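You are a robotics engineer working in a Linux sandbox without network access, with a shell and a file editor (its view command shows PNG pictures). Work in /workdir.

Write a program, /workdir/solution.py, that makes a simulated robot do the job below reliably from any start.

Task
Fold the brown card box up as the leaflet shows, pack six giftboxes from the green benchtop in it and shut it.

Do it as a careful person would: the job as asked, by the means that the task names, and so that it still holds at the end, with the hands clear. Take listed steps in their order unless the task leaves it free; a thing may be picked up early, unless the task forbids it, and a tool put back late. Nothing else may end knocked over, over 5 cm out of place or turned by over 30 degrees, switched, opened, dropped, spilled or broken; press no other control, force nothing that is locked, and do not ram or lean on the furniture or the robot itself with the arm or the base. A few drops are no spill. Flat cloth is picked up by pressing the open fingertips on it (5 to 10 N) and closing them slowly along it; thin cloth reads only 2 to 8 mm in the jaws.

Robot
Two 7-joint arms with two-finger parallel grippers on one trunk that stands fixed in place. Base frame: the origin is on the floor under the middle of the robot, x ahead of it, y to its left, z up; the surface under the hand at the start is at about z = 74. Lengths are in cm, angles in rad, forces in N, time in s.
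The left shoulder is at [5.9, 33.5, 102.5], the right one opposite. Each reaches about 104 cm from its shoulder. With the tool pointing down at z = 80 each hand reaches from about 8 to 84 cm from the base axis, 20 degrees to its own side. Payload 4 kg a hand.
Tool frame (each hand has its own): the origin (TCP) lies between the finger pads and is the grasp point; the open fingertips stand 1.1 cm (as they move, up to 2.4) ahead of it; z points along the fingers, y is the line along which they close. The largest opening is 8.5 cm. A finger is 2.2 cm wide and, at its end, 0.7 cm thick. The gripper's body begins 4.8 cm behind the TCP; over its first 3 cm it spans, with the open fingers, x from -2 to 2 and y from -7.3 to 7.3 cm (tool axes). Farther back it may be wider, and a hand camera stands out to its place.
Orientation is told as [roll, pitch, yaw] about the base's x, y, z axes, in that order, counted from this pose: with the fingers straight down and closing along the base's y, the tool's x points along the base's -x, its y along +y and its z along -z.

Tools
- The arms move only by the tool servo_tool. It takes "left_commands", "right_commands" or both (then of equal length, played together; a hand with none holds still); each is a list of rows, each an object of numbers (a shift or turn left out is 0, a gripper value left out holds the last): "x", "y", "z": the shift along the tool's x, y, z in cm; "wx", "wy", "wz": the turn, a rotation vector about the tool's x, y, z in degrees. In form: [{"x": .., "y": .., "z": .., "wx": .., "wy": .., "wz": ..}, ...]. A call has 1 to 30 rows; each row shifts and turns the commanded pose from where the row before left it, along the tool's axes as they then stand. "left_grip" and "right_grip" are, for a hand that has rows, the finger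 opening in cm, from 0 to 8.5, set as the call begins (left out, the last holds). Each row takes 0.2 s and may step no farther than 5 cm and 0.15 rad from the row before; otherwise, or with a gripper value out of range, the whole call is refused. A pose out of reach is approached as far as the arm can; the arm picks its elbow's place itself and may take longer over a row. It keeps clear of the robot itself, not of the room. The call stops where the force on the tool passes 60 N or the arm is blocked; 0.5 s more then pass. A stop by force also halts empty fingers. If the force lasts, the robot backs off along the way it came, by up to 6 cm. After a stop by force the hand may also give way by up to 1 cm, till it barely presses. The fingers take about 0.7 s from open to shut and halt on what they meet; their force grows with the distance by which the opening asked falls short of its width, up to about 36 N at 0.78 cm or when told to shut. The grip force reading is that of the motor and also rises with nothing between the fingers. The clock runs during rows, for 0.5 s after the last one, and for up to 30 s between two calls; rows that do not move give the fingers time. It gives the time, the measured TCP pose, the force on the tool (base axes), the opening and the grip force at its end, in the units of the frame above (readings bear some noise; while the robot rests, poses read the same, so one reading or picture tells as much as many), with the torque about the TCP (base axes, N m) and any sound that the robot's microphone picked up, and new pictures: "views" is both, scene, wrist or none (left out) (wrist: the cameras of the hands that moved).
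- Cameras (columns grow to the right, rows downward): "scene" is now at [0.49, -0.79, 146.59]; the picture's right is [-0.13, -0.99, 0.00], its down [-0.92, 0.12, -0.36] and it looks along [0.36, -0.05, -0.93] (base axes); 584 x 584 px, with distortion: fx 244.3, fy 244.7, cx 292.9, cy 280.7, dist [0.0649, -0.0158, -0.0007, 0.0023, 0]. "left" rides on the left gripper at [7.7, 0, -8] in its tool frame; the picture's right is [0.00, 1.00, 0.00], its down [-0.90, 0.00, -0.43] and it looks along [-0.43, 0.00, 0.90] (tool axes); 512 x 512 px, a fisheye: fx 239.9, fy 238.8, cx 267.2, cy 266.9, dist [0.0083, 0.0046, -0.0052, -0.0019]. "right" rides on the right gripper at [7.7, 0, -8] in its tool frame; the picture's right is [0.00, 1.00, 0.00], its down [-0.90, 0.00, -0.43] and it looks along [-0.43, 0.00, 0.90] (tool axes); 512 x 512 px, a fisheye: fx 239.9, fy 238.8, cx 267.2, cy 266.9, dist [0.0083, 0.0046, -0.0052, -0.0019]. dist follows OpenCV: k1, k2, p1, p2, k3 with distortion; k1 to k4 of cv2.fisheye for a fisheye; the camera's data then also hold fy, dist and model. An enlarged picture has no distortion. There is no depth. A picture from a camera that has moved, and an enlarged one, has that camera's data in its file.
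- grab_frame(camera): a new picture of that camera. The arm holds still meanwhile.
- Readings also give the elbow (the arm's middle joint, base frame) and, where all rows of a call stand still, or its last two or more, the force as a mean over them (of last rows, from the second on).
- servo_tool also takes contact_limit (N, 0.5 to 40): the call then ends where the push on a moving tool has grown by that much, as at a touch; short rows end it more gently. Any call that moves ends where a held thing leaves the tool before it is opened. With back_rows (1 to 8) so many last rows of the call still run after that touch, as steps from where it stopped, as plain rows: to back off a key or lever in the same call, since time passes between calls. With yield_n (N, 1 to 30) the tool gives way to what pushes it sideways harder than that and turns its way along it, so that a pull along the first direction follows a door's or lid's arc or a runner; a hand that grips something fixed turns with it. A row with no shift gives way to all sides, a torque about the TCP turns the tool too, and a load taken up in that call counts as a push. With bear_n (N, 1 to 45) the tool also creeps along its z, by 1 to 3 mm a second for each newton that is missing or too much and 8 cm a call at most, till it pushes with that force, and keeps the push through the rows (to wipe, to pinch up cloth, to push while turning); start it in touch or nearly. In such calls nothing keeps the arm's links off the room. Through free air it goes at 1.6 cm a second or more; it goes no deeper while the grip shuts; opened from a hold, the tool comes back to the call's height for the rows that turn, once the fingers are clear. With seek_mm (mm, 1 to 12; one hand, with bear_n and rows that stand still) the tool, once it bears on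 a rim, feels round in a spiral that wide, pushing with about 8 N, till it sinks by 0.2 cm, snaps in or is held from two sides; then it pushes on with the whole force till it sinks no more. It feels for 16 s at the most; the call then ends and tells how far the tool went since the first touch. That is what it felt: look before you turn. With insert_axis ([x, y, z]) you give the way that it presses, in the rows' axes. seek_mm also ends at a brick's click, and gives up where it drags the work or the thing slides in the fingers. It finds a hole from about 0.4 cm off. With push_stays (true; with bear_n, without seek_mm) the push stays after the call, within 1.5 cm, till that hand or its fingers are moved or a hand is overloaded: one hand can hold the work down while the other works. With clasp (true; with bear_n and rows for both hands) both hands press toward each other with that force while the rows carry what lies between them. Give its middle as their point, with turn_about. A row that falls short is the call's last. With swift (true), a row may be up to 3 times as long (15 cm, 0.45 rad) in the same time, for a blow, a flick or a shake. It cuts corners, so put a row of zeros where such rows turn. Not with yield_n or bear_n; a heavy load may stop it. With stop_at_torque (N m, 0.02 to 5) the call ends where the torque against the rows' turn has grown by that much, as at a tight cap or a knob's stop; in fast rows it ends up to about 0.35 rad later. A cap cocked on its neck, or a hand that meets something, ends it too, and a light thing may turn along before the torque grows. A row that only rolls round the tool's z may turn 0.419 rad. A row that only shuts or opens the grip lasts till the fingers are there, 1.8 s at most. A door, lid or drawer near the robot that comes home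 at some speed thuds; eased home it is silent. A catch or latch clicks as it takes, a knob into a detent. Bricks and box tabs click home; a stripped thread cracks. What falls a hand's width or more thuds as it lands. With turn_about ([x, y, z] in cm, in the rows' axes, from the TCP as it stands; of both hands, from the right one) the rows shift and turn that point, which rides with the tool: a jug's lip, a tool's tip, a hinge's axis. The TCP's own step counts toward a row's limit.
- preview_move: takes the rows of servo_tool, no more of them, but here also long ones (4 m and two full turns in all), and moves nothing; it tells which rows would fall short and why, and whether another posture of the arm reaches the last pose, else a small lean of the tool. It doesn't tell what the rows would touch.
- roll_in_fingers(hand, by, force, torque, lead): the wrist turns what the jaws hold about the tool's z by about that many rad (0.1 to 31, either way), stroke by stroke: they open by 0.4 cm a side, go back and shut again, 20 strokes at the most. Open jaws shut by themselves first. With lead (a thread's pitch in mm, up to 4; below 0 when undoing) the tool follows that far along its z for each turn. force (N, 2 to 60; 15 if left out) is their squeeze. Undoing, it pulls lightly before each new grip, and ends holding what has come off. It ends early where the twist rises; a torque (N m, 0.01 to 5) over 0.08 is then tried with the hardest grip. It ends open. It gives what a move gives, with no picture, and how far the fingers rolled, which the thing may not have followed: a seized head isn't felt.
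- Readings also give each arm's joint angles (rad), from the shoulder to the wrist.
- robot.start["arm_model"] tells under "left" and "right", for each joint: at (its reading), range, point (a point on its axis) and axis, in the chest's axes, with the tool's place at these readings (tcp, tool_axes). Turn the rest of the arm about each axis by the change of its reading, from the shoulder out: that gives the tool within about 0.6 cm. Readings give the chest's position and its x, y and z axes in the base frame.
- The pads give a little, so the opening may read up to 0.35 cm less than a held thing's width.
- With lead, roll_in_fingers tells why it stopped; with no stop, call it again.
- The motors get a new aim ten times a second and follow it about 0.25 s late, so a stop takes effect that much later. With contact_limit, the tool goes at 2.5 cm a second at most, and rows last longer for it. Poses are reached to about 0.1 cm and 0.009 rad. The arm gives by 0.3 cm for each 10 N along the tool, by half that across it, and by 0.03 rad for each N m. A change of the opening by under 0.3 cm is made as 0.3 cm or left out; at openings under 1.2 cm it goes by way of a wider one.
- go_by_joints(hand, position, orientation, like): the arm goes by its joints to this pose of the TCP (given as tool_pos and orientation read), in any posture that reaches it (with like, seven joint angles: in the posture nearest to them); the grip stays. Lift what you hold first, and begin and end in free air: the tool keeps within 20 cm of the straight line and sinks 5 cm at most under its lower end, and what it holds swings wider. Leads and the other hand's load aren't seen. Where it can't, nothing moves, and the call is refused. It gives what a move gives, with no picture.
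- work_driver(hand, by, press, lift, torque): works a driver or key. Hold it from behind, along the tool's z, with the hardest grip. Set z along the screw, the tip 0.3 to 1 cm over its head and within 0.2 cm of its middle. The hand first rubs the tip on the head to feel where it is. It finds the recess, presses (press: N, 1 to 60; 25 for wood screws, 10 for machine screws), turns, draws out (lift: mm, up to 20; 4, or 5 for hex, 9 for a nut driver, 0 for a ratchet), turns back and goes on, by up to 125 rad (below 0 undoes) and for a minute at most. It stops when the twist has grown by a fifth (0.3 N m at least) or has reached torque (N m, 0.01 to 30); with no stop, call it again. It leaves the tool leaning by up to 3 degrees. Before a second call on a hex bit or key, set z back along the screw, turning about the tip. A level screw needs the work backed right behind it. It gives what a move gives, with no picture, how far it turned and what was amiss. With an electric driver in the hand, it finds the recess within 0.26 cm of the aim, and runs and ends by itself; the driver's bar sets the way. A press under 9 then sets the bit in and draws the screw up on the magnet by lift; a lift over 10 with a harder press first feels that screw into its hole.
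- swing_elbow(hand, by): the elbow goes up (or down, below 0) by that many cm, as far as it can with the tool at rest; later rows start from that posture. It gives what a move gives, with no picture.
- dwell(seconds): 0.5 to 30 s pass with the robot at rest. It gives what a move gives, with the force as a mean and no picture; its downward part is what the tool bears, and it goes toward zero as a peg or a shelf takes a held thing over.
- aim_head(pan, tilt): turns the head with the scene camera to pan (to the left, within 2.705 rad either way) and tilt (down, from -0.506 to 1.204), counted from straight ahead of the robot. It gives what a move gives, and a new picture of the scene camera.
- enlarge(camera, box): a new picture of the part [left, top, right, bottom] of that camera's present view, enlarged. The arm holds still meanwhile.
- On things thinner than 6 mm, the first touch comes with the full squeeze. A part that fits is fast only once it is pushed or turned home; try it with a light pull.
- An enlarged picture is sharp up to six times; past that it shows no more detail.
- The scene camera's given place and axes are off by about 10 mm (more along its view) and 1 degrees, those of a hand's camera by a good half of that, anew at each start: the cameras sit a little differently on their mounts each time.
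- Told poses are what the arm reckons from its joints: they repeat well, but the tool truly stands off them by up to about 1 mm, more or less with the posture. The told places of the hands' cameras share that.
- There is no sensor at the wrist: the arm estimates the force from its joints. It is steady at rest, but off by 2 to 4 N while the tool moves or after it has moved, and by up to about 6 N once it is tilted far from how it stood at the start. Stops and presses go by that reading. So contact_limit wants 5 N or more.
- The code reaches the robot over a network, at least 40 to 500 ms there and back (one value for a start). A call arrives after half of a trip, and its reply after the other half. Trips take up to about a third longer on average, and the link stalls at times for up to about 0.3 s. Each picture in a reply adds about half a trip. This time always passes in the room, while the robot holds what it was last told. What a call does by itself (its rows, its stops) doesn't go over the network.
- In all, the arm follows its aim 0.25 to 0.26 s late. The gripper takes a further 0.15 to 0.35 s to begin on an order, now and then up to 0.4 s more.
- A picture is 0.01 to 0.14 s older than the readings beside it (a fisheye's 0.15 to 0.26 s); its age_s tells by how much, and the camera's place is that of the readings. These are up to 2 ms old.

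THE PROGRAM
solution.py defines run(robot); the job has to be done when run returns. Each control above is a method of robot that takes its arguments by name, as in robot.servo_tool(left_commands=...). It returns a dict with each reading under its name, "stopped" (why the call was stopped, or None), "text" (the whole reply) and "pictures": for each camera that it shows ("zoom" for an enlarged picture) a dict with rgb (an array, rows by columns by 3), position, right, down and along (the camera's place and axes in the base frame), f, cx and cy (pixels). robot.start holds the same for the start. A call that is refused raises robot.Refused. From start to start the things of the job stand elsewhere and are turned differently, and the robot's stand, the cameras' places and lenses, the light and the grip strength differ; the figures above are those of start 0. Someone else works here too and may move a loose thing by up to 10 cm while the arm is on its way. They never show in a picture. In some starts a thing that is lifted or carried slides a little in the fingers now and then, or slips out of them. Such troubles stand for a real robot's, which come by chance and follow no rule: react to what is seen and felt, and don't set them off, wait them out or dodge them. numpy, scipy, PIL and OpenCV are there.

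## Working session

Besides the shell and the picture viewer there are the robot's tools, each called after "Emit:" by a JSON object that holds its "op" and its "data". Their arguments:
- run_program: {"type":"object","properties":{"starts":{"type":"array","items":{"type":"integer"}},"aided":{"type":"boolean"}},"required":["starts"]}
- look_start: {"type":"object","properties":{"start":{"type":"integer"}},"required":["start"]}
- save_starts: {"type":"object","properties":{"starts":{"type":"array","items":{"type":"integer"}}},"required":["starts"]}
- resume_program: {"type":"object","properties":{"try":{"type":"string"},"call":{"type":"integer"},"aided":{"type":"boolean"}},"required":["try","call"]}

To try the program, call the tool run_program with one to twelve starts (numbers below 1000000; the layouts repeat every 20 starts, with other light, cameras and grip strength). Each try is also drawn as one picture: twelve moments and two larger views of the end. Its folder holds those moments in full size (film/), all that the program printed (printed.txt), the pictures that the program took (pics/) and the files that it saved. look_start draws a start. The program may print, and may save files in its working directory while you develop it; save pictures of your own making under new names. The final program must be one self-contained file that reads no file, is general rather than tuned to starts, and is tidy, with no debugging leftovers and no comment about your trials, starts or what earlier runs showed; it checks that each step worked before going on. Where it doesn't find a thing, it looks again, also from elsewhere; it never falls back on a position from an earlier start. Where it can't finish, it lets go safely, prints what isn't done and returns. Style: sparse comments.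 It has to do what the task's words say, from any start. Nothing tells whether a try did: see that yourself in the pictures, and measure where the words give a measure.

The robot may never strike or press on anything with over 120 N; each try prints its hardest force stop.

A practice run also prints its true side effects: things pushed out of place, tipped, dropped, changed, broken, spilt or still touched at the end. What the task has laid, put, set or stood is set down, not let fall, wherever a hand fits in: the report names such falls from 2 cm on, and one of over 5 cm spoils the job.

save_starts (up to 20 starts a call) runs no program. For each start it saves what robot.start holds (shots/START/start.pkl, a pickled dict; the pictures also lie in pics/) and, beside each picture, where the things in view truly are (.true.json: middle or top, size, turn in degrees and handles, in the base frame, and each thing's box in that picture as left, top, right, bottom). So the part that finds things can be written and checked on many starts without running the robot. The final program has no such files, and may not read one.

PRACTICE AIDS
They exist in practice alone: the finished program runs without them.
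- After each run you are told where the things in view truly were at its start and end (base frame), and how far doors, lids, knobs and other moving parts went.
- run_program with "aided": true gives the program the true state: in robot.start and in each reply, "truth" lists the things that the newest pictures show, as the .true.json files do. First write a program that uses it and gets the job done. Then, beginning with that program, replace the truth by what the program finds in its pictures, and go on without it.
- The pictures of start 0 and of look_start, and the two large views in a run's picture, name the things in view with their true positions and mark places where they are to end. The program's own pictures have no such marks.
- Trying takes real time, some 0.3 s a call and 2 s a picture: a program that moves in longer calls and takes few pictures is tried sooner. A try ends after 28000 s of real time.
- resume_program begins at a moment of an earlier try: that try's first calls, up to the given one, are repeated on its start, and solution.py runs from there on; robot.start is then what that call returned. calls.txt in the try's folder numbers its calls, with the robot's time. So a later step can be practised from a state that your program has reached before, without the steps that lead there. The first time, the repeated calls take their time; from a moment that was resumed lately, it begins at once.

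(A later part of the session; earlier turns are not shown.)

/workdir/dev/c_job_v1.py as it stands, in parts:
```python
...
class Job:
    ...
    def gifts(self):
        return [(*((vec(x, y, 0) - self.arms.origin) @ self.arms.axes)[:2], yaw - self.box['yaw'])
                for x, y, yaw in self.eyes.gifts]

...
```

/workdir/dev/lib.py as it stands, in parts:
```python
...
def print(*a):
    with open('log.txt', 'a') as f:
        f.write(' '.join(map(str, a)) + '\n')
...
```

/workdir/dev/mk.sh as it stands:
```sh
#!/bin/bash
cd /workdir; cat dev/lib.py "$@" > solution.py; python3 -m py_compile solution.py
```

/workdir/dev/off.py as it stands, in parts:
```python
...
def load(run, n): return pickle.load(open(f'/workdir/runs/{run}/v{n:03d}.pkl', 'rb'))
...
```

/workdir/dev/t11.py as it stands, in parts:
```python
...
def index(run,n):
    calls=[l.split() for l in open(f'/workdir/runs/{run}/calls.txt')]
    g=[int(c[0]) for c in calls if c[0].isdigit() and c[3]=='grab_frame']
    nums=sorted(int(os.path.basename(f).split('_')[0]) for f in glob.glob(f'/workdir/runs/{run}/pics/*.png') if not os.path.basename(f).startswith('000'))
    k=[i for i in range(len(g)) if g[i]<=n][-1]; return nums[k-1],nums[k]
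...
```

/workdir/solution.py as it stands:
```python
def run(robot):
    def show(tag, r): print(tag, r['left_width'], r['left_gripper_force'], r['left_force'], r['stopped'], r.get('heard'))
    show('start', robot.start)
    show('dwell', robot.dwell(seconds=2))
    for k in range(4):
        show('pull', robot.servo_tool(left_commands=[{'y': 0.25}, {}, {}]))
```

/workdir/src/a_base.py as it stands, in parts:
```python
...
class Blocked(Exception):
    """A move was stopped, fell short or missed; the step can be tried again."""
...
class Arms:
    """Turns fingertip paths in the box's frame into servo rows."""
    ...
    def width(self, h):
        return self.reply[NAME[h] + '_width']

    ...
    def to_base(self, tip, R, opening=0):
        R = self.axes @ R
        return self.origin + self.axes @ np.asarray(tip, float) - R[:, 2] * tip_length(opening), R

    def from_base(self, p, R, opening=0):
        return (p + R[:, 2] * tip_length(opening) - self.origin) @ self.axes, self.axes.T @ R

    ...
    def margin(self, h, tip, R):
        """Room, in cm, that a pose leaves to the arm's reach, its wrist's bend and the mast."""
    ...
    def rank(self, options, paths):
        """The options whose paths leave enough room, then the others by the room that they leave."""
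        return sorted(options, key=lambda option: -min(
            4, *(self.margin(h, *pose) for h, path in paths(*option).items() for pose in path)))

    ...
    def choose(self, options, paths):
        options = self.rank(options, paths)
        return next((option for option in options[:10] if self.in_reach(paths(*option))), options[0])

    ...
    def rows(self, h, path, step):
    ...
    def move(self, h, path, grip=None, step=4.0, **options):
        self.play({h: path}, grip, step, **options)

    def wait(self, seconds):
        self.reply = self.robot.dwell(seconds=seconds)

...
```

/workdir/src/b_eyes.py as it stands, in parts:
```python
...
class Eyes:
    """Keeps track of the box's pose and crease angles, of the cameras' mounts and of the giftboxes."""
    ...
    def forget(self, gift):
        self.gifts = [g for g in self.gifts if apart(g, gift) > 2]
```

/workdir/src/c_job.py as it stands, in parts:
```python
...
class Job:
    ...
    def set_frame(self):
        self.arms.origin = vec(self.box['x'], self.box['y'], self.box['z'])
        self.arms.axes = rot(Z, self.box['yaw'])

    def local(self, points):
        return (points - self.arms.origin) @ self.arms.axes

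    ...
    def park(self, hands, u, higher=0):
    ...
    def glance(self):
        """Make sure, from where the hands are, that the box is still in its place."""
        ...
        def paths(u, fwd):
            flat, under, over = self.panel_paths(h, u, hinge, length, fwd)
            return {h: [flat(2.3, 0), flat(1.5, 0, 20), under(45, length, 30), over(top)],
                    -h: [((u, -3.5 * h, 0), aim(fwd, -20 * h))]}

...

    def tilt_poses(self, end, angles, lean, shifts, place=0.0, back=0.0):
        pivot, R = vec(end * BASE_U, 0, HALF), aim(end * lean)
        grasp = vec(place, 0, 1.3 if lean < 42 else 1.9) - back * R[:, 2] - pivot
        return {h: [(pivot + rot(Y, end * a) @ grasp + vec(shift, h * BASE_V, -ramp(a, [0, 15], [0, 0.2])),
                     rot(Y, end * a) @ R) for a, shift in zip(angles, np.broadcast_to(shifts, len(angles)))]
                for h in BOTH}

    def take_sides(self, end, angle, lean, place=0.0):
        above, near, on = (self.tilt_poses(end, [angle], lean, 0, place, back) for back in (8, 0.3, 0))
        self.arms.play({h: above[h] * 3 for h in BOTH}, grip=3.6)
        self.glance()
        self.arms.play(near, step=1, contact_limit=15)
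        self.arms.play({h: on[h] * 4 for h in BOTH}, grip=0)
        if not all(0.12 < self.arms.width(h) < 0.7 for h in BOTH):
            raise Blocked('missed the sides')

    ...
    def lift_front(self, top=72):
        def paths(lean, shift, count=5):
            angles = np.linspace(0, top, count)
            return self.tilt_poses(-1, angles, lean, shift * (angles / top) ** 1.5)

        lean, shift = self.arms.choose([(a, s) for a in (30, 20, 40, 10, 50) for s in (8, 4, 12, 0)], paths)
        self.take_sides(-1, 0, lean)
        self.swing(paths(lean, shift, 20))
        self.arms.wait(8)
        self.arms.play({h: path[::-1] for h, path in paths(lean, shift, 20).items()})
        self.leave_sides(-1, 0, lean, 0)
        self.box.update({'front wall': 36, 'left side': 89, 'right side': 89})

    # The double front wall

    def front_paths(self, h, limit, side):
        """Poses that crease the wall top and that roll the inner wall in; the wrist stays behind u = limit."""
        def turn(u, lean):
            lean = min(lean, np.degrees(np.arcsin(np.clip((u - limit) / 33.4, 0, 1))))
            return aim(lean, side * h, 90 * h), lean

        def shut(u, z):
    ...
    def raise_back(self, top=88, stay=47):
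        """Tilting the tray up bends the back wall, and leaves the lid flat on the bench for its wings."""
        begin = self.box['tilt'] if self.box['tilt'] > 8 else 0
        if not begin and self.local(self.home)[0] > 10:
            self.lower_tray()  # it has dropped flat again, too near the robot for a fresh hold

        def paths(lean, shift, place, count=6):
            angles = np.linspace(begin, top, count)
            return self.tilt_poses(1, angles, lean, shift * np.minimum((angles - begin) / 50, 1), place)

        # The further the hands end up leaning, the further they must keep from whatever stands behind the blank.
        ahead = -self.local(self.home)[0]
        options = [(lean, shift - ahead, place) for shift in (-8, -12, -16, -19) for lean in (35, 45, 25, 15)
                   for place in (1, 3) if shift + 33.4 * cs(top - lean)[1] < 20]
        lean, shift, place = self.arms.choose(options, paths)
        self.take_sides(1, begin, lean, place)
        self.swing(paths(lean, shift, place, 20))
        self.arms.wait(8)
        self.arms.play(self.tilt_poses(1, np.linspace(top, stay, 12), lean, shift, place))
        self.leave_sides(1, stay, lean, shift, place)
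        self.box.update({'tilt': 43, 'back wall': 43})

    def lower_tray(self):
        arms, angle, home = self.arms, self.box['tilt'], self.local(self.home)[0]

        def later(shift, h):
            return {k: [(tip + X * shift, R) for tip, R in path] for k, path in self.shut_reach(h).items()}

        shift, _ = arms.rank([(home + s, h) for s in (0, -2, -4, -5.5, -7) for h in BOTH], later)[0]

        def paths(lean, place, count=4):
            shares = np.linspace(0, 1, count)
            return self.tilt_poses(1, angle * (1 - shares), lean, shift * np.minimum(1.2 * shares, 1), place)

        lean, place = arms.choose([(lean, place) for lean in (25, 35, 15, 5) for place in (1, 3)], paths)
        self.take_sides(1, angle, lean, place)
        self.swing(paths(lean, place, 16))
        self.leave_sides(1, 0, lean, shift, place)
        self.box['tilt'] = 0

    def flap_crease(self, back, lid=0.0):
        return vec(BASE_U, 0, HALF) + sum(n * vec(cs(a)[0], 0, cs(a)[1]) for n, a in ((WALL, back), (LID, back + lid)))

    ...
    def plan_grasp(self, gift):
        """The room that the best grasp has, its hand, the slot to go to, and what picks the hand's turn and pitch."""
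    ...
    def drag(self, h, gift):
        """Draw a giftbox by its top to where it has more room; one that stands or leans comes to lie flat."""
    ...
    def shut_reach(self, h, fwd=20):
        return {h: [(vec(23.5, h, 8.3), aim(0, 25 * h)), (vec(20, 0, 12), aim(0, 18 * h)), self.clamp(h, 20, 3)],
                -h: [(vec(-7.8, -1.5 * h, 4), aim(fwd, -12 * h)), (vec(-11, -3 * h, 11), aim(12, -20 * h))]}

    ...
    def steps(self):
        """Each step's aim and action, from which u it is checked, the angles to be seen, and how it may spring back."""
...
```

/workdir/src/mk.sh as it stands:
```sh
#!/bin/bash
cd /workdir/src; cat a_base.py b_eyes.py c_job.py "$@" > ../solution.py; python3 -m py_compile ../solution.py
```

```bash
cd /workdir; cat dev/reach.py; python3 -c "
import pickle; L=pickle.load(open('dev/lays.pkl','rb')); print(type(L)); print(L[0] if not isinstance(L,dict) else list(L.items())[0])"; grep -h "room" runs/05[249]_*/log.txt | grep -v gift | awk '{for(i=1;i<=NF;i++) if($i=="room" && $(i+1)<3) print}' | cut -c1-120
```

```text
import sys; sys.path.insert(0,'/workdir/dev')
import numpy as np, itertools
from lib import rot,cs,V,DOWN,tip_len,X,Y,Z
from builtins import print
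LAY=[(42.2,2.9,-1),(38.3,-2.6,16),(44.3,9.2,-3),(51.9,-7.4,-11),(48.1,-3.3,-6),(39.4,-1.3,21),(38.1,7,-21),(43,8.8,10),(49.4,-4.4,6),(55.6,6.5,-4),(35.6,-7.8,10),(49,-8.2,11),(50.3,2.7,-15),(37.5,0,6),(53.5,8,-9),(51,4.5,-20),(38.1,6,-11),(38.5,0,-10),(47.1,-13.1,27),(35.1,-9,-13)]
def margins(sg,p,R):
    S=V(5.9,33.5*sg,102.5); w=p-31*R[:,2]; d=np.linalg.norm(w-S); e=(w-S)/d
    a=np.clip((42.1**2-31.4**2+d*d)/(2*d),-42,42); r=np.sqrt(42.1**2-a*a)
    up=Z-e*e[2]; up/=np.linalg.norm(up); sd=np.cross(e,up)
    bend=min(np.arccos(np.clip((w-(S+a*e+r*(np.cos(f)*up+np.sin(f)*sd)))@R[:,2]/31.4,-1,1)) for f in (-.5,0,.5))
    return d-24.3,72.5-d,(2.04-bend)*25,min(np.hypot(*w[:2]),np.hypot(*(p-15*R[:,2])[:2])-3)-12
def aim(fwd=0,side=0,yaw=0): return rot(X,-side)@rot(Y,-fwd)@rot(Z,yaw)@DOWN
def M(lay,poses):
    B=rot(Z,lay[2]); o=V(lay[0],lay[1],74)
    m=np.array([margins(sg,o+B@V(*t)-2.4*(B@R)[:,2],B@R) for sg,t,R in poses])
    return m.min(),'nfbm'[np.unravel_index(m.argmin(),m.shape)[1]]
def best(lay,f,opts,want=4):
    r=[(M(lay,f(*o)),o) for o in opts]
    ok=[x for x in r if x[0][0]>=want]
    (m,k),o=ok[0] if ok else max(r,key=lambda x:x[0][0])
    return f'{m:4.1f}{k}{o}'.replace(' ','')
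def side(sg): return lambda u,p:[(sg,(u,sg*15.6,.4),aim(p,20*sg)),(sg,(u,sg*13,2.5),aim(p,30*sg)),(sg,(u,sg*15.3,0),aim(p)),(sg,(u,sg*7.3,2),aim(p,20*sg)),(-sg,(u,-sg*4,0),aim(p,-20*sg))]
def ear(sg): return lambda s:[(sg,(su*u,sg*v,.6),aim(0,-sg*max(s,t))) for su in (1,-1) for u,v,t in ((10,12.8,0),(9,8,0),(4,7.5,8))]
def tiltp(su,a,lean,sh,up,deep=1.3):
    piv=V(su*7.15,0,.125); Q=rot(Y,su*a)
    return [(sg,piv+Q@(V(up,sg*10.15,deep)-piv)+V(sh,0,0),Q@aim(su*lean)) for sg in (1,-1)]
def down(lean,sh): return sum([tiltp(-1,a,lean,sh*a/72,0) for a in (0,25,50,72)],[])
def back(lean,sh,up): return sum([tiltp(1,a,lean,sh*min(1,a/50),up) for a in (0,25,50,70,88)],[])
def front(sg,l0,s): return [(sg,t,aim(l,s*sg,90*sg)) for t,l in (((-16.5,0,2.6),l0),((-12.8,0,4),min(25,l0+8)),((-8.3,0,7),25),((-11.3,0,5),30),((-6.5,0,1),0))]+[(-sg,(4,-3*sg,0),aim(-15,-20*sg))]
def wing(sh): return sum([[(sg,(17.5+sh,sg*14,0),aim()),(sg,(17.5+sh,sg*7,2),aim(0,10*sg)),(-sg,(17.5+sh,-sg*3,0),aim(0,-20*sg))] for sg in (1,-1)],[])
def flap(sg,sh,s): return [(sg,(20+sh,0,12),rot(Y,-t)@aim(0,s*sg,90*sg)) for t in (0,52)]
def shut(sg,sh,f): return [(-sg,(-7.8+sh,-1.5*sg,4),aim(f,-12*sg)),(-sg,(-11.5+sh,-3*sg,11),aim(12,-20*sg)),(sg,(23.5+sh,sg,8.3),aim(0,25*sg)),(sg,(-2+sh,sg,9.5),aim(-5,25*sg)),(sg,(10+sh,-3*sg,3),aim())]
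if __name__=='__main__':
  for k,L in enumerate(LAY):
    so=[(0,0),(3,0),(3,-10),(-3,0),(-3,10)]
    print(k,L,'side',best(L,side(1),so),best(L,side(-1),so),'ear',best(L,ear(1),[(0,),(8,),(14,)]),best(L,ear(-1),[(0,),(8,),(14,)]),
      'down',best(L,down,[(l,s) for l in (30,20,40,10,50) for s in (8,4,0,12)]),'front',best(L,front,[(sg,l,s) for l in (25,15,5) for s in (0,-8,8) for sg in (1,-1)]),
      'back',best(L,back,[(l,s,u) for s in (-8,-12,-16,-20) for l in (35,45,25,15) for u in (1,4)]),'wing',best(L,wing,[(-8,),(-12,),(-16,)]),
      'flap',best(L,flap,[(sg,sh,s) for sh in (0,-4,-7) for s in (0,15) for sg in (1,-1)]),'shut',best(L,shut,[(sg,sh,f) for sh in (0,-4,-7) for f in (20,12) for sg in (1,-1)]))
<class 'dict'>
(0, {'x': 42.2, 'y': 2.9, 'yaw': -1.0, 'gifts': [(28.6, 23.1, -115.0), (42.4, 23.7, -90.0), (52.7, -21.5, -63.0), (29.4, -20.5, -96.0), (51.0, 22.2, -61.0), (38.8, -16.4, -116.0)]})
   lower_tray (11.9 1.0) room 2.7
   lift_front (50.0 12.0) room 2.7 rank 0 
   raise_back (15.0 -18.1 3.0) room 2.0 rank 0 
!  raise_back (35.0 -2.6 3.0) room -2.0 rank 4 
!  raise_back (35.0 -2.6 3.0) room -2.1 rank 4 
!  raise_back (35.0 -2.7 3.0) room -2.1 rank 4 
   raise_back (35.0 -15.2 3.0) room 1.4 rank 0 
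```

```bash
cd /workdir; cat > dev/dry.py <<'E'
# dry run with ideal kinematics: least reach margin per step. dry.py known | dry.py N (random layouts)
import sys, pickle
from multiprocessing import Pool
exec(''.join(open(f'/workdir/src/{f}.py').read() for f in ('a_base', 'b_eyes', 'c_job')))
LAYS = pickle.load(open('/workdir/dev/lays.pkl', 'rb'))
REC = {}
def parts(s, h, tip, R):
    p, R = s.to_base(tip, R); wrist = p - 31 * R[:, 2] - s.shoulder[h]; far = np.linalg.norm(wrist); m = s.margin(h, tip, s.axes.T @ R)
    return m, 'n' if abs(m - far + 24.3) < 1e-6 else 'f' if abs(m - 72.5 + far) < 1e-6 else 'b'
def play(s, paths, grip=None, step=4.0, **kw):
    if grip is not None: s.grip.update({h: float(grip) for h in paths})
    f = sys._getframe(1)
    while f.f_code.co_name in ('move', 'press'): f = f.f_back
    for h, path in paths.items():
        poses = s.rows(h, path, step)
        for pose in poses[::2] + poses[-1:]:
            m, k = parts(s, h, *s.from_base(*pose))
            REC[STEP] = min(REC.get(STEP, (99,)), (m, k, f.f_code.co_name + ':' + str(f.f_lineno)))
        s.command[h] = poses[-1]
Arms.play = play; Arms.tool = lambda s, h: s.command[h]; Arms.wait = lambda s, t: None; Arms.untwist = lambda s, h: None
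Arms.width = lambda s, h: 4.16 if abs(s.grip[h] - 3.9) < .01 else max(s.grip[h], 0.3); Arms.in_reach = lambda s, p: True
Arms.press = lambda s, h, spot, R, n: s.move(h, [(vec(*spot) + 4 * Z, R), (vec(*spot), R)], grip=0) or 0.2
Arms.heard = property(lambda s: 'click click', lambda s, v: None)
Job.glance = lambda j: None
def look(j, u, *a): j.holder = None; j.park(BOTH, u)
Job.look = look
Eyes.grab = lambda e: []; Eyes.track = lambda e, *a, **k: True; Eyes.calibrate = lambda e, *a, **k: True
Eyes.find_gifts = lambda e, shots: list(ALL)
def fit_gift(shots, box, gift, **k): return gift, 1, 1
_down = Job.set_down
def set_down(j, h, depth):
    _down(j, h, depth); p = j.arms.command[h][0]
    j.eyes.gifts.append({'x': p[0], 'y': p[1], 'z': 74.25, 'yaw': j.box['yaw'], 'pitch': 0})
Job.set_down = set_down
def one(L):
    global STEP, ALL
    REC.clear(); j = Job.__new__(Job); a = j.arms = Arms.__new__(Arms); e = j.eyes = Eyes.__new__(Eyes)
    a.command = {h: (vec(48, 20 * h, 100), DOWN) for h in BOTH}; a.grip = {h: 8.5 for h in BOTH}; a.shoulder = {h: vec(5.9, 33.5 * h, 102.5) for h in BOTH}
    j.box = e.box = {**dict.fromkeys(PANELS, 0.0), 'x': L['x'], 'y': L['y'], 'yaw': L['yaw'], 'z': 74.0}; j.holder = j.home = None; j.set_frame()
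    ALL = [{'x': x, 'y': y, 'z': 74.0, 'yaw': t, 'pitch': 0} for x, y, t in L['gifts']]; e.gifts = list(ALL); e.slipped = False; e.shots = []
    for STEP, (name, action, u, *_) in enumerate(j.steps()):
        try: action(); j.look(u)
        except (Blocked, GiveUp) as x: REC[STEP] = (-9, str(x)[:20], '')
        if STEP == 10: j.box['back wall'] = 40
    return dict(REC)
def lay(k):
    r = np.random.RandomState(k); x = r.choice([37, 42, 47, 52]) + r.uniform(-4, 4); y = r.choice([-10, -5, 0, 5, 10]) + r.uniform(-4.5, 4.5); yaw = r.uniform(-28, 28)
    S = LAYS[r.randint(20)]; gs = []
    for gx, gy, t in S['gifts']:
        p = rot(Z, yaw - S['yaw']) @ vec(gx - S['x'], gy - S['y'], 0); gs.append((x + p[0], y + p[1], t + yaw - S['yaw']))
    return dict(x=x, y=y, yaw=yaw, gifts=gs)
if __name__ == '__main__':
    Ls = [LAYS[k] for k in range(20)] if sys.argv[1] == 'known' else [lay(k) for k in range(int(sys.argv[1]))]
    lim = float(sys.argv[2])
    with Pool() as p: R = p.map(one, Ls)
    n = 0
    for k, (L, r) in enumerate(zip(Ls, R)):
        bad = [f'{s}:{m:.1f}{kind} {w}' for s, (m, kind, w) in r.items() if m < lim]; n += bool(bad)
        if bad: print(k, f"({L['x']:.0f} {L['y']:.0f} {L['yaw']:.0f})", ' | '.join(bad))
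    print(n, 'of', len(Ls))
E
nproc; time python3 dev/dry.py known 2
```

```text
2
2 (44 9 -3) 5:0.5b park:664
3 (52 -7 -11) 5:0.9f park:664
4 (48 -3 -6) 5:1.7f park:664
5 (39 -1 21) 5:0.6b park:664
7 (43 9 10) 5:-5.8b park:664 | 7:0.2n take_sides:838
8 (49 -4 6) 7:0.5n take_sides:838
9 (56 6 -4) 5:1.9f park:664 | 13:2.0f tuck_flap:1197
11 (49 -8 11) 7:1.8n take_sides:838
12 (50 3 -15) 5:-0.7b park:664 | 7:-0.1n take_sides:838
13 (38 0 6) 13:1.7n tuck_flap:1202
14 (54 8 -9) 7:-0.1n take_sides:838
15 (51 4 -20) 7:2.0n take_sides:838
16 (38 6 -11) 5:-1.2b park:664
19 (35 -9 -13) 5:-7.7b park:664
14 of 20
real	0m11.845s
user	0m20.684s
sys	0m0.145s
```

```bash
cd /workdir; python3 - <<'E'
p='/workdir/src/c_job.py'; s=open(p).read()
s=s.replace('''    def take_sides(self, end, angle, lean, place=0.0):
''','''    def choose_hold(self, options, paths):
        def approached(*option):
            return {h: [(path[0][0] - 8 * path[0][1][:, 2], path[0][1])] + path for h, path in paths(*option).items()}

        return self.arms.choose(options, approached)

    def take_sides(self, end, angle, lean, place=0.0):
''')
s=s.replace("lean, shift = self.arms.choose([(a, s)","lean, shift = self.choose_hold([(a, s)")
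s=s.replace("lean, shift, place = self.arms.choose(options, paths)","lean, shift, place = self.choose_hold(options, paths)")
s=s.replace("lean, place = arms.choose([(lean, place)","lean, place = self.choose_hold([(lean, place)")
open(p,'w').write(s)
E
python3 dev/dry.py known 2; time python3 dev/dry.py 200 -0.3
```

```text
7 (43 9 10) 5:1.9n lift_front:876 | 7:1.2b raise_back:983
9 (56 6 -4) 13:2.0f tuck_flap:1203
13 (38 0 6) 13:1.7n tuck_flap:1208
15 (51 4 -20) 7:2.0n take_sides:844
19 (35 -9 -13) 5:-0.1n lift_front:876
5 of 20
1 (46 -14 -11) 5:-2.0n lift_front:876 | 7:-1.3n take_sides:844
9 (46 -13 -20) 7:-1.2n take_sides:844
14 (55 -9 -11) 7:-2.0b raise_back:983
15 (40 -11 -13) 5:-1.9n lift_front:876
20 (55 14 7) 4:-0.8f fold_ear:815 | 7:-3.1b raise_back:983
36 (39 -6 -20) 12:-9.0only 5 giftboxes are 
46 (40 8 14) 12:-9.0only 5 giftboxes are 
49 (47 14 10) 5:-0.9n lift_front:876
50 (34 -4 -27) 0:-0.9n view:709 | 9:-2.7n raise_panel:793
52 (45 13 8) 5:-0.3f park:664 | 7:-1.6b raise_back:983
55 (44 -10 -14) 12:-0.4f pack_one:1095
58 (55 -5 -24) 7:-3.4b raise_back:983
63 (37 -4 18) 12:-9.0only 5 giftboxes are 
67 (54 -7 -25) 7:-4.6b raise_back:983 | 11:-0.4f fold_flap:1019 | 12:-3.0f pack_one:1095
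71 (54 -8 -19) 7:-2.7b raise_back:983
76 (42 -11 -17) 5:-0.3f park:664 | 7:-0.6n take_sides:846
79 (51 5 -20) 12:-1.0f pack_one:1095
96 (37 13 23) 5:-2.4n lift_front:876 | 7:-1.3n take_sides:846
99 (44 -7 -26) 12:-1.9f pack_one:1095
100 (38 -13 -19) 5:-2.9n lift_front:876 | 7:-0.8b raise_back:983
111 (34 9 15) 5:-0.9n lift_front:876
127 (38 7 15) 12:-9.0only 5 giftboxes are 
136 (56 -8 -14) 7:-3.9b raise_back:983 | 12:-1.5f pack_one:1095
139 (34 14 26) 4:-1.1n <lambda>:22 | 5:-2.8n lift_front:876 | 7:-3.2n swing:854
140 (34 -12 -28) 0:-0.8n view:709 | 3:-0.9n <lambda>:22 | 5:-0.6n swing:854 | 7:-3.9n take_sides:844 | 9:-1.5n raise_panel:793 | 12:-1.8n carry:1120
142 (41 12 8) 5:-2.1n lift_front:876
153 (53 -10 -25) 3:-0.5f fold_ear:815 | 7:-5.5b raise_back:983 | 11:-0.9f fold_flap:1019 | 12:-4.8f pack_one:1095
155 (36 -12 -12) 5:-1.6n lift_front:876
160 (37 -11 -11) 5:-0.5n lift_front:876
164 (35 -12 18) 12:-1.1n pack_one:1104
166 (39 -8 -19) 12:-9.0only 5 giftboxes are 
168 (39 11 13) 5:-2.4n lift_front:876
174 (43 -11 -12) 7:-1.2n take_sides:844
197 (43 14 15) 5:-2.4b park:664 | 7:-2.4n take_sides:844
34 of 200
real	1m45.768s
user	3m28.394s
sys	0m0.121s
```

```bash
cd /workdir; cp src/c_job.py dev/c_job_v5.py; python3 - <<'E'
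p='/workdir/src/c_job.py'; s=open(p).read()
old=s[s.index("    def tilt_poses(self"):s.index("    # The double front wall")]
new='''    def tilt_poses(self, holds, motion, back=0.0):
        """A hold is the end that stays down, the hand's lean and its u; a motion lists angles and shifts along u."""
        paths = {}
        for h, (end, lean, place) in holds.items():
            pivot, R = vec(end * BASE_U, 0, HALF), aim(end * lean)
            grasp = vec(place, 0, 1.3 if lean < 42 else 1.9) - back * R[:, 2] - pivot
            paths[h] = [(pivot + rot(Y, end * a) @ grasp + vec(shift, h * BASE_V, -ramp(a, [0, 15], [0, 0.2])),
                         rot(Y, end * a) @ R) for a, shift in motion]
        return paths

    def plan_tilt(self, plans):
        """Of several motions, each with the holds that suit it, one that is in reach and a hold for each hand."""
        def paths(motion, holds):
            first, last = (self.tilt_poses(holds, [pose], 8) for pose in (motion[0], motion[-1]))
            return {h: first[h] + path + last[h] for h, path in self.tilt_poses(holds, motion[::3]).items()}

        options = []
        for motion, holds in plans:
            left, right = (self.arms.rank([(motion, {h: hold}) for hold in holds], paths)[:2] for h in BOTH)
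            options += [(motion, {**a, **b}) for _, a in left for _, b in right]
        return self.arms.choose(options, paths)

    def take_sides(self, holds, start):
        above, near, on = (self.tilt_poses(holds, [start], back) for back in (8, 0.3, 0))
        self.arms.play({h: above[h] * 3 for h in BOTH}, grip=3.6)
        self.glance()
        self.arms.play(near, step=1, contact_limit=15)
        self.arms.play({h: on[h] * 4 for h in BOTH}, grip=0)
        if not all(0.12 < self.arms.width(h) < 0.7 for h in BOTH):
            raise Blocked('missed the sides')

    def swing(self, paths):
        """Carry the box along both hands' paths; if that is stopped, take it back the way it came."""
        try:
            self.arms.play(paths, carrying=True)
        except Blocked:
            reached = np.argmin([np.linalg.norm(tip - self.arms.pose(1)[0]) for tip, _ in paths[1]])
            self.arms.play({h: path[reached::-1] for h, path in paths.items()})
            raise

    def tilt(self, plans):
        motion, holds = self.plan_tilt(plans)
        peak = np.argmax([a for a, _ in motion]) or len(motion)
        self.take_sides(holds, motion[0])
        self.swing(self.tilt_poses(holds, motion[:peak + 1]))
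        if motion[peak + 1:]:
            self.arms.wait(8)
            self.arms.play(self.tilt_poses(holds, motion[peak:]))
        above, near = (self.tilt_poses(holds, motion[-1:], back) for back in (8, 0.3))
        self.arms.play({h: near[h] * 3 for h in BOTH}, grip=3)
        self.arms.play(above, step=2)
        self.box['x'], self.box['y'] = (self.arms.origin + self.arms.axes[:, 0] * motion[-1][1])[:2]
        self.set_frame()

    def lift_front(self, top=72):
        angles = np.r_[np.linspace(0, top, 22), np.linspace(top, 0, 19)[1:]]
        holds = [(-1, lean, place) for place in (0, 2) for lean in (30, 20, 40, 10, 50)]
        self.tilt([([(a, shift * (a / top) ** 1.5) for a in angles], holds) for shift in (8, 4, 12, 0, 16)])
        self.box.update({'front wall': 36, 'left side': 89, 'right side': 89})

'''
s=s.replace(old,new)
old=s[s.index("        def paths(lean, shift, place, count=6):"):s.index("    def flap_crease")]
new='''        def plan(goal):
            shift = goal + self.local(self.home)[0]
            motion = [(a, shift * min((a - begin) / 50, 1)) for a in np.linspace(begin, top, 22)]
            # The further the hands end up leaning, the further they must keep from whatever stands behind the blank.
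            return motion + [(a, motion[-1][1]) for a in np.linspace(top, stay, 13)[1:]], [
                (1, lean, place) for lean in (35, 45, 25, 15) for place in (1, 3, -1)
                if goal + 33.4 * cs(top - lean)[1] < 20 and lean - 10 * place < 40]

        self.tilt(map(plan, (-8, -12, -16, -19, -21)))
        self.box.update({'tilt': 43, 'back wall': 43})

    def lower_tray(self):
        def later(shift, h):
            return {k: [(tip + X * shift, R) for tip, R in path] for k, path in self.shut_reach(h).items()}

        home = self.local(self.home)[0]
        shift, _ = self.arms.rank([(home + s, h) for s in (0, -2, -4, -5.5, -7) for h in BOTH], later)[0]
        motion = [(self.box['tilt'] * (1 - share), shift * min(1.2 * share, 1)) for share in np.linspace(0, 1, 16)]
        self.tilt([(motion, [(1, lean, place) for lean in (25, 35, 15, 5) for place in (1, 3)])])
        self.box['tilt'] = 0

'''
s=s.replace(old,new)
open(p,'w').write(s)
E
python3 dev/dry.py known 3; time python3 dev/dry.py 200 -0.3
```

```text
9 (56 6 -4) 13:2.0f tuck_flap:1199
10 (36 -8 10) 6:2.5b lock_front:927
13 (38 0 6) 13:1.7n tuck_flap:1204
14 (54 8 -9) 13:2.7f tuck_flap:1199
17 (38 0 -10) 13:2.9n tuck_flap:1204
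19 (35 -9 -13) 7:2.8n swing:863
6 of 20
20 (55 14 7) 4:-0.8f fold_ear:815
36 (39 -6 -20) 12:-9.0only 5 giftboxes are 
46 (40 8 14) 12:-9.0only 5 giftboxes are 
50 (34 -4 -27) 0:-0.9n view:709 | 9:-2.7n raise_panel:793
55 (44 -10 -14) 12:-0.4f pack_one:1091
63 (37 -4 18) 12:-9.0only 5 giftboxes are 
67 (54 -7 -25) 11:-0.4f fold_flap:1015 | 12:-3.0f pack_one:1091
79 (51 5 -20) 12:-1.0f pack_one:1091
99 (44 -7 -26) 12:-1.9f pack_one:1091
127 (38 7 15) 12:-9.0only 5 giftboxes are 
136 (56 -8 -14) 12:-1.5f pack_one:1091
139 (34 14 26) 4:-1.1n <lambda>:22 | 7:-0.7n swing:863
140 (34 -12 -28) 0:-0.8n view:709 | 3:-0.9n <lambda>:22 | 12:-1.8n carry:1116
153 (53 -10 -25) 3:-0.5f fold_ear:815 | 7:-2.5b swing:863 | 11:-0.9f fold_flap:1015 | 12:-4.8f pack_one:1091
164 (35 -12 18) 12:-1.1n pack_one:1100
166 (39 -8 -19) 12:-9.0only 5 giftboxes are 
16 of 200
real	2m22.166s
user	4m39.868s
sys	0m0.100s
```

```bash
cd /workdir; python3 - <<'E'
p='/workdir/src/c_job.py'; s=open(p).read()
s=s.replace("holds = [(-1, lean, place) for place in (0, 2) for lean in (30, 20, 40, 10, 50)]","holds = [(-1, lean, 0) for lean in (30, 20, 40, 10, 50)]")
s=s.replace('''for place in (1, 3, -1)
                if goal + 33.4 * cs(top - lean)[1] < 20 and lean - 10 * place < 40]''','''for place in (1, 3)
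                if goal + 33.4 * cs(top - lean)[1] < 20]''')
open(p,'w').write(s)
p='/workdir/dev/dry.py'; s=open(p).read()
s=s.replace("def one(L):","""def drag(j, h, g):
    REC[14] = (-9, 'drag', f'{np.round(j.place(g))} {j.plan_grasp(g)[0]:.1f}'); j.eyes.forget(g); j.eyes.gifts.append({**g, 'x': j.box['x'], 'y': j.box['y'], 'z': 74.25})
Job.drag = drag
def one(L):""")
open(p,'w').write(s)
E
python3 dev/dry.py known 3; time python3 dev/dry.py 200 -0.3
```

```text
9 (56 6 -4) 13:2.0f tuck_flap:1199
10 (36 -8 10) 6:2.5b lock_front:927
13 (38 0 6) 13:1.7n tuck_flap:1204
14 (54 8 -9) 13:2.7f tuck_flap:1199
17 (38 0 -10) 13:2.9n tuck_flap:1204
19 (35 -9 -13) 7:2.8n swing:863
6 of 20
20 (55 14 7) 4:-0.8f fold_ear:815
36 (39 -6 -20) 12:-9.0only 4 giftboxes are  | 14:-9.0drag [-3. -6.  0.] -0.1
46 (40 8 14) 14:-9.0drag [-3.  6.  0.] -0.1
50 (34 -4 -27) 0:-0.9n view:709 | 9:-2.7n raise_panel:793
55 (44 -10 -14) 12:-0.4f pack_one:1091
63 (37 -4 18) 14:-9.0drag [-3. -6.  0.] -0.2
67 (54 -7 -25) 11:-0.4f fold_flap:1015 | 12:-3.0f pack_one:1091
79 (51 5 -20) 12:-1.0f pack_one:1091
99 (44 -7 -26) 12:-1.9f pack_one:1091
127 (38 7 15) 14:-9.0drag [-3.  6.  0.] -0.2
136 (56 -8 -14) 12:-1.5f pack_one:1091
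139 (34 14 26) 4:-1.1n <lambda>:22 | 7:-0.7n swing:863
140 (34 -12 -28) 0:-0.8n view:709 | 3:-0.9n <lambda>:22 | 12:-1.8n carry:1116
153 (53 -10 -25) 3:-0.5f fold_ear:815 | 7:-2.5b swing:863 | 11:-0.9f fold_flap:1015 | 12:-4.8f pack_one:1091
164 (35 -12 18) 12:-1.1n pack_one:1100
166 (39 -8 -19) 14:-9.0drag [-3. -6.  0.] -0.2
16 of 200
real	2m11.366s
user	4m19.607s
sys	0m0.079s
```

```bash
cd /workdir; src/mk.sh dbg.py
```

```text
(no output)
```

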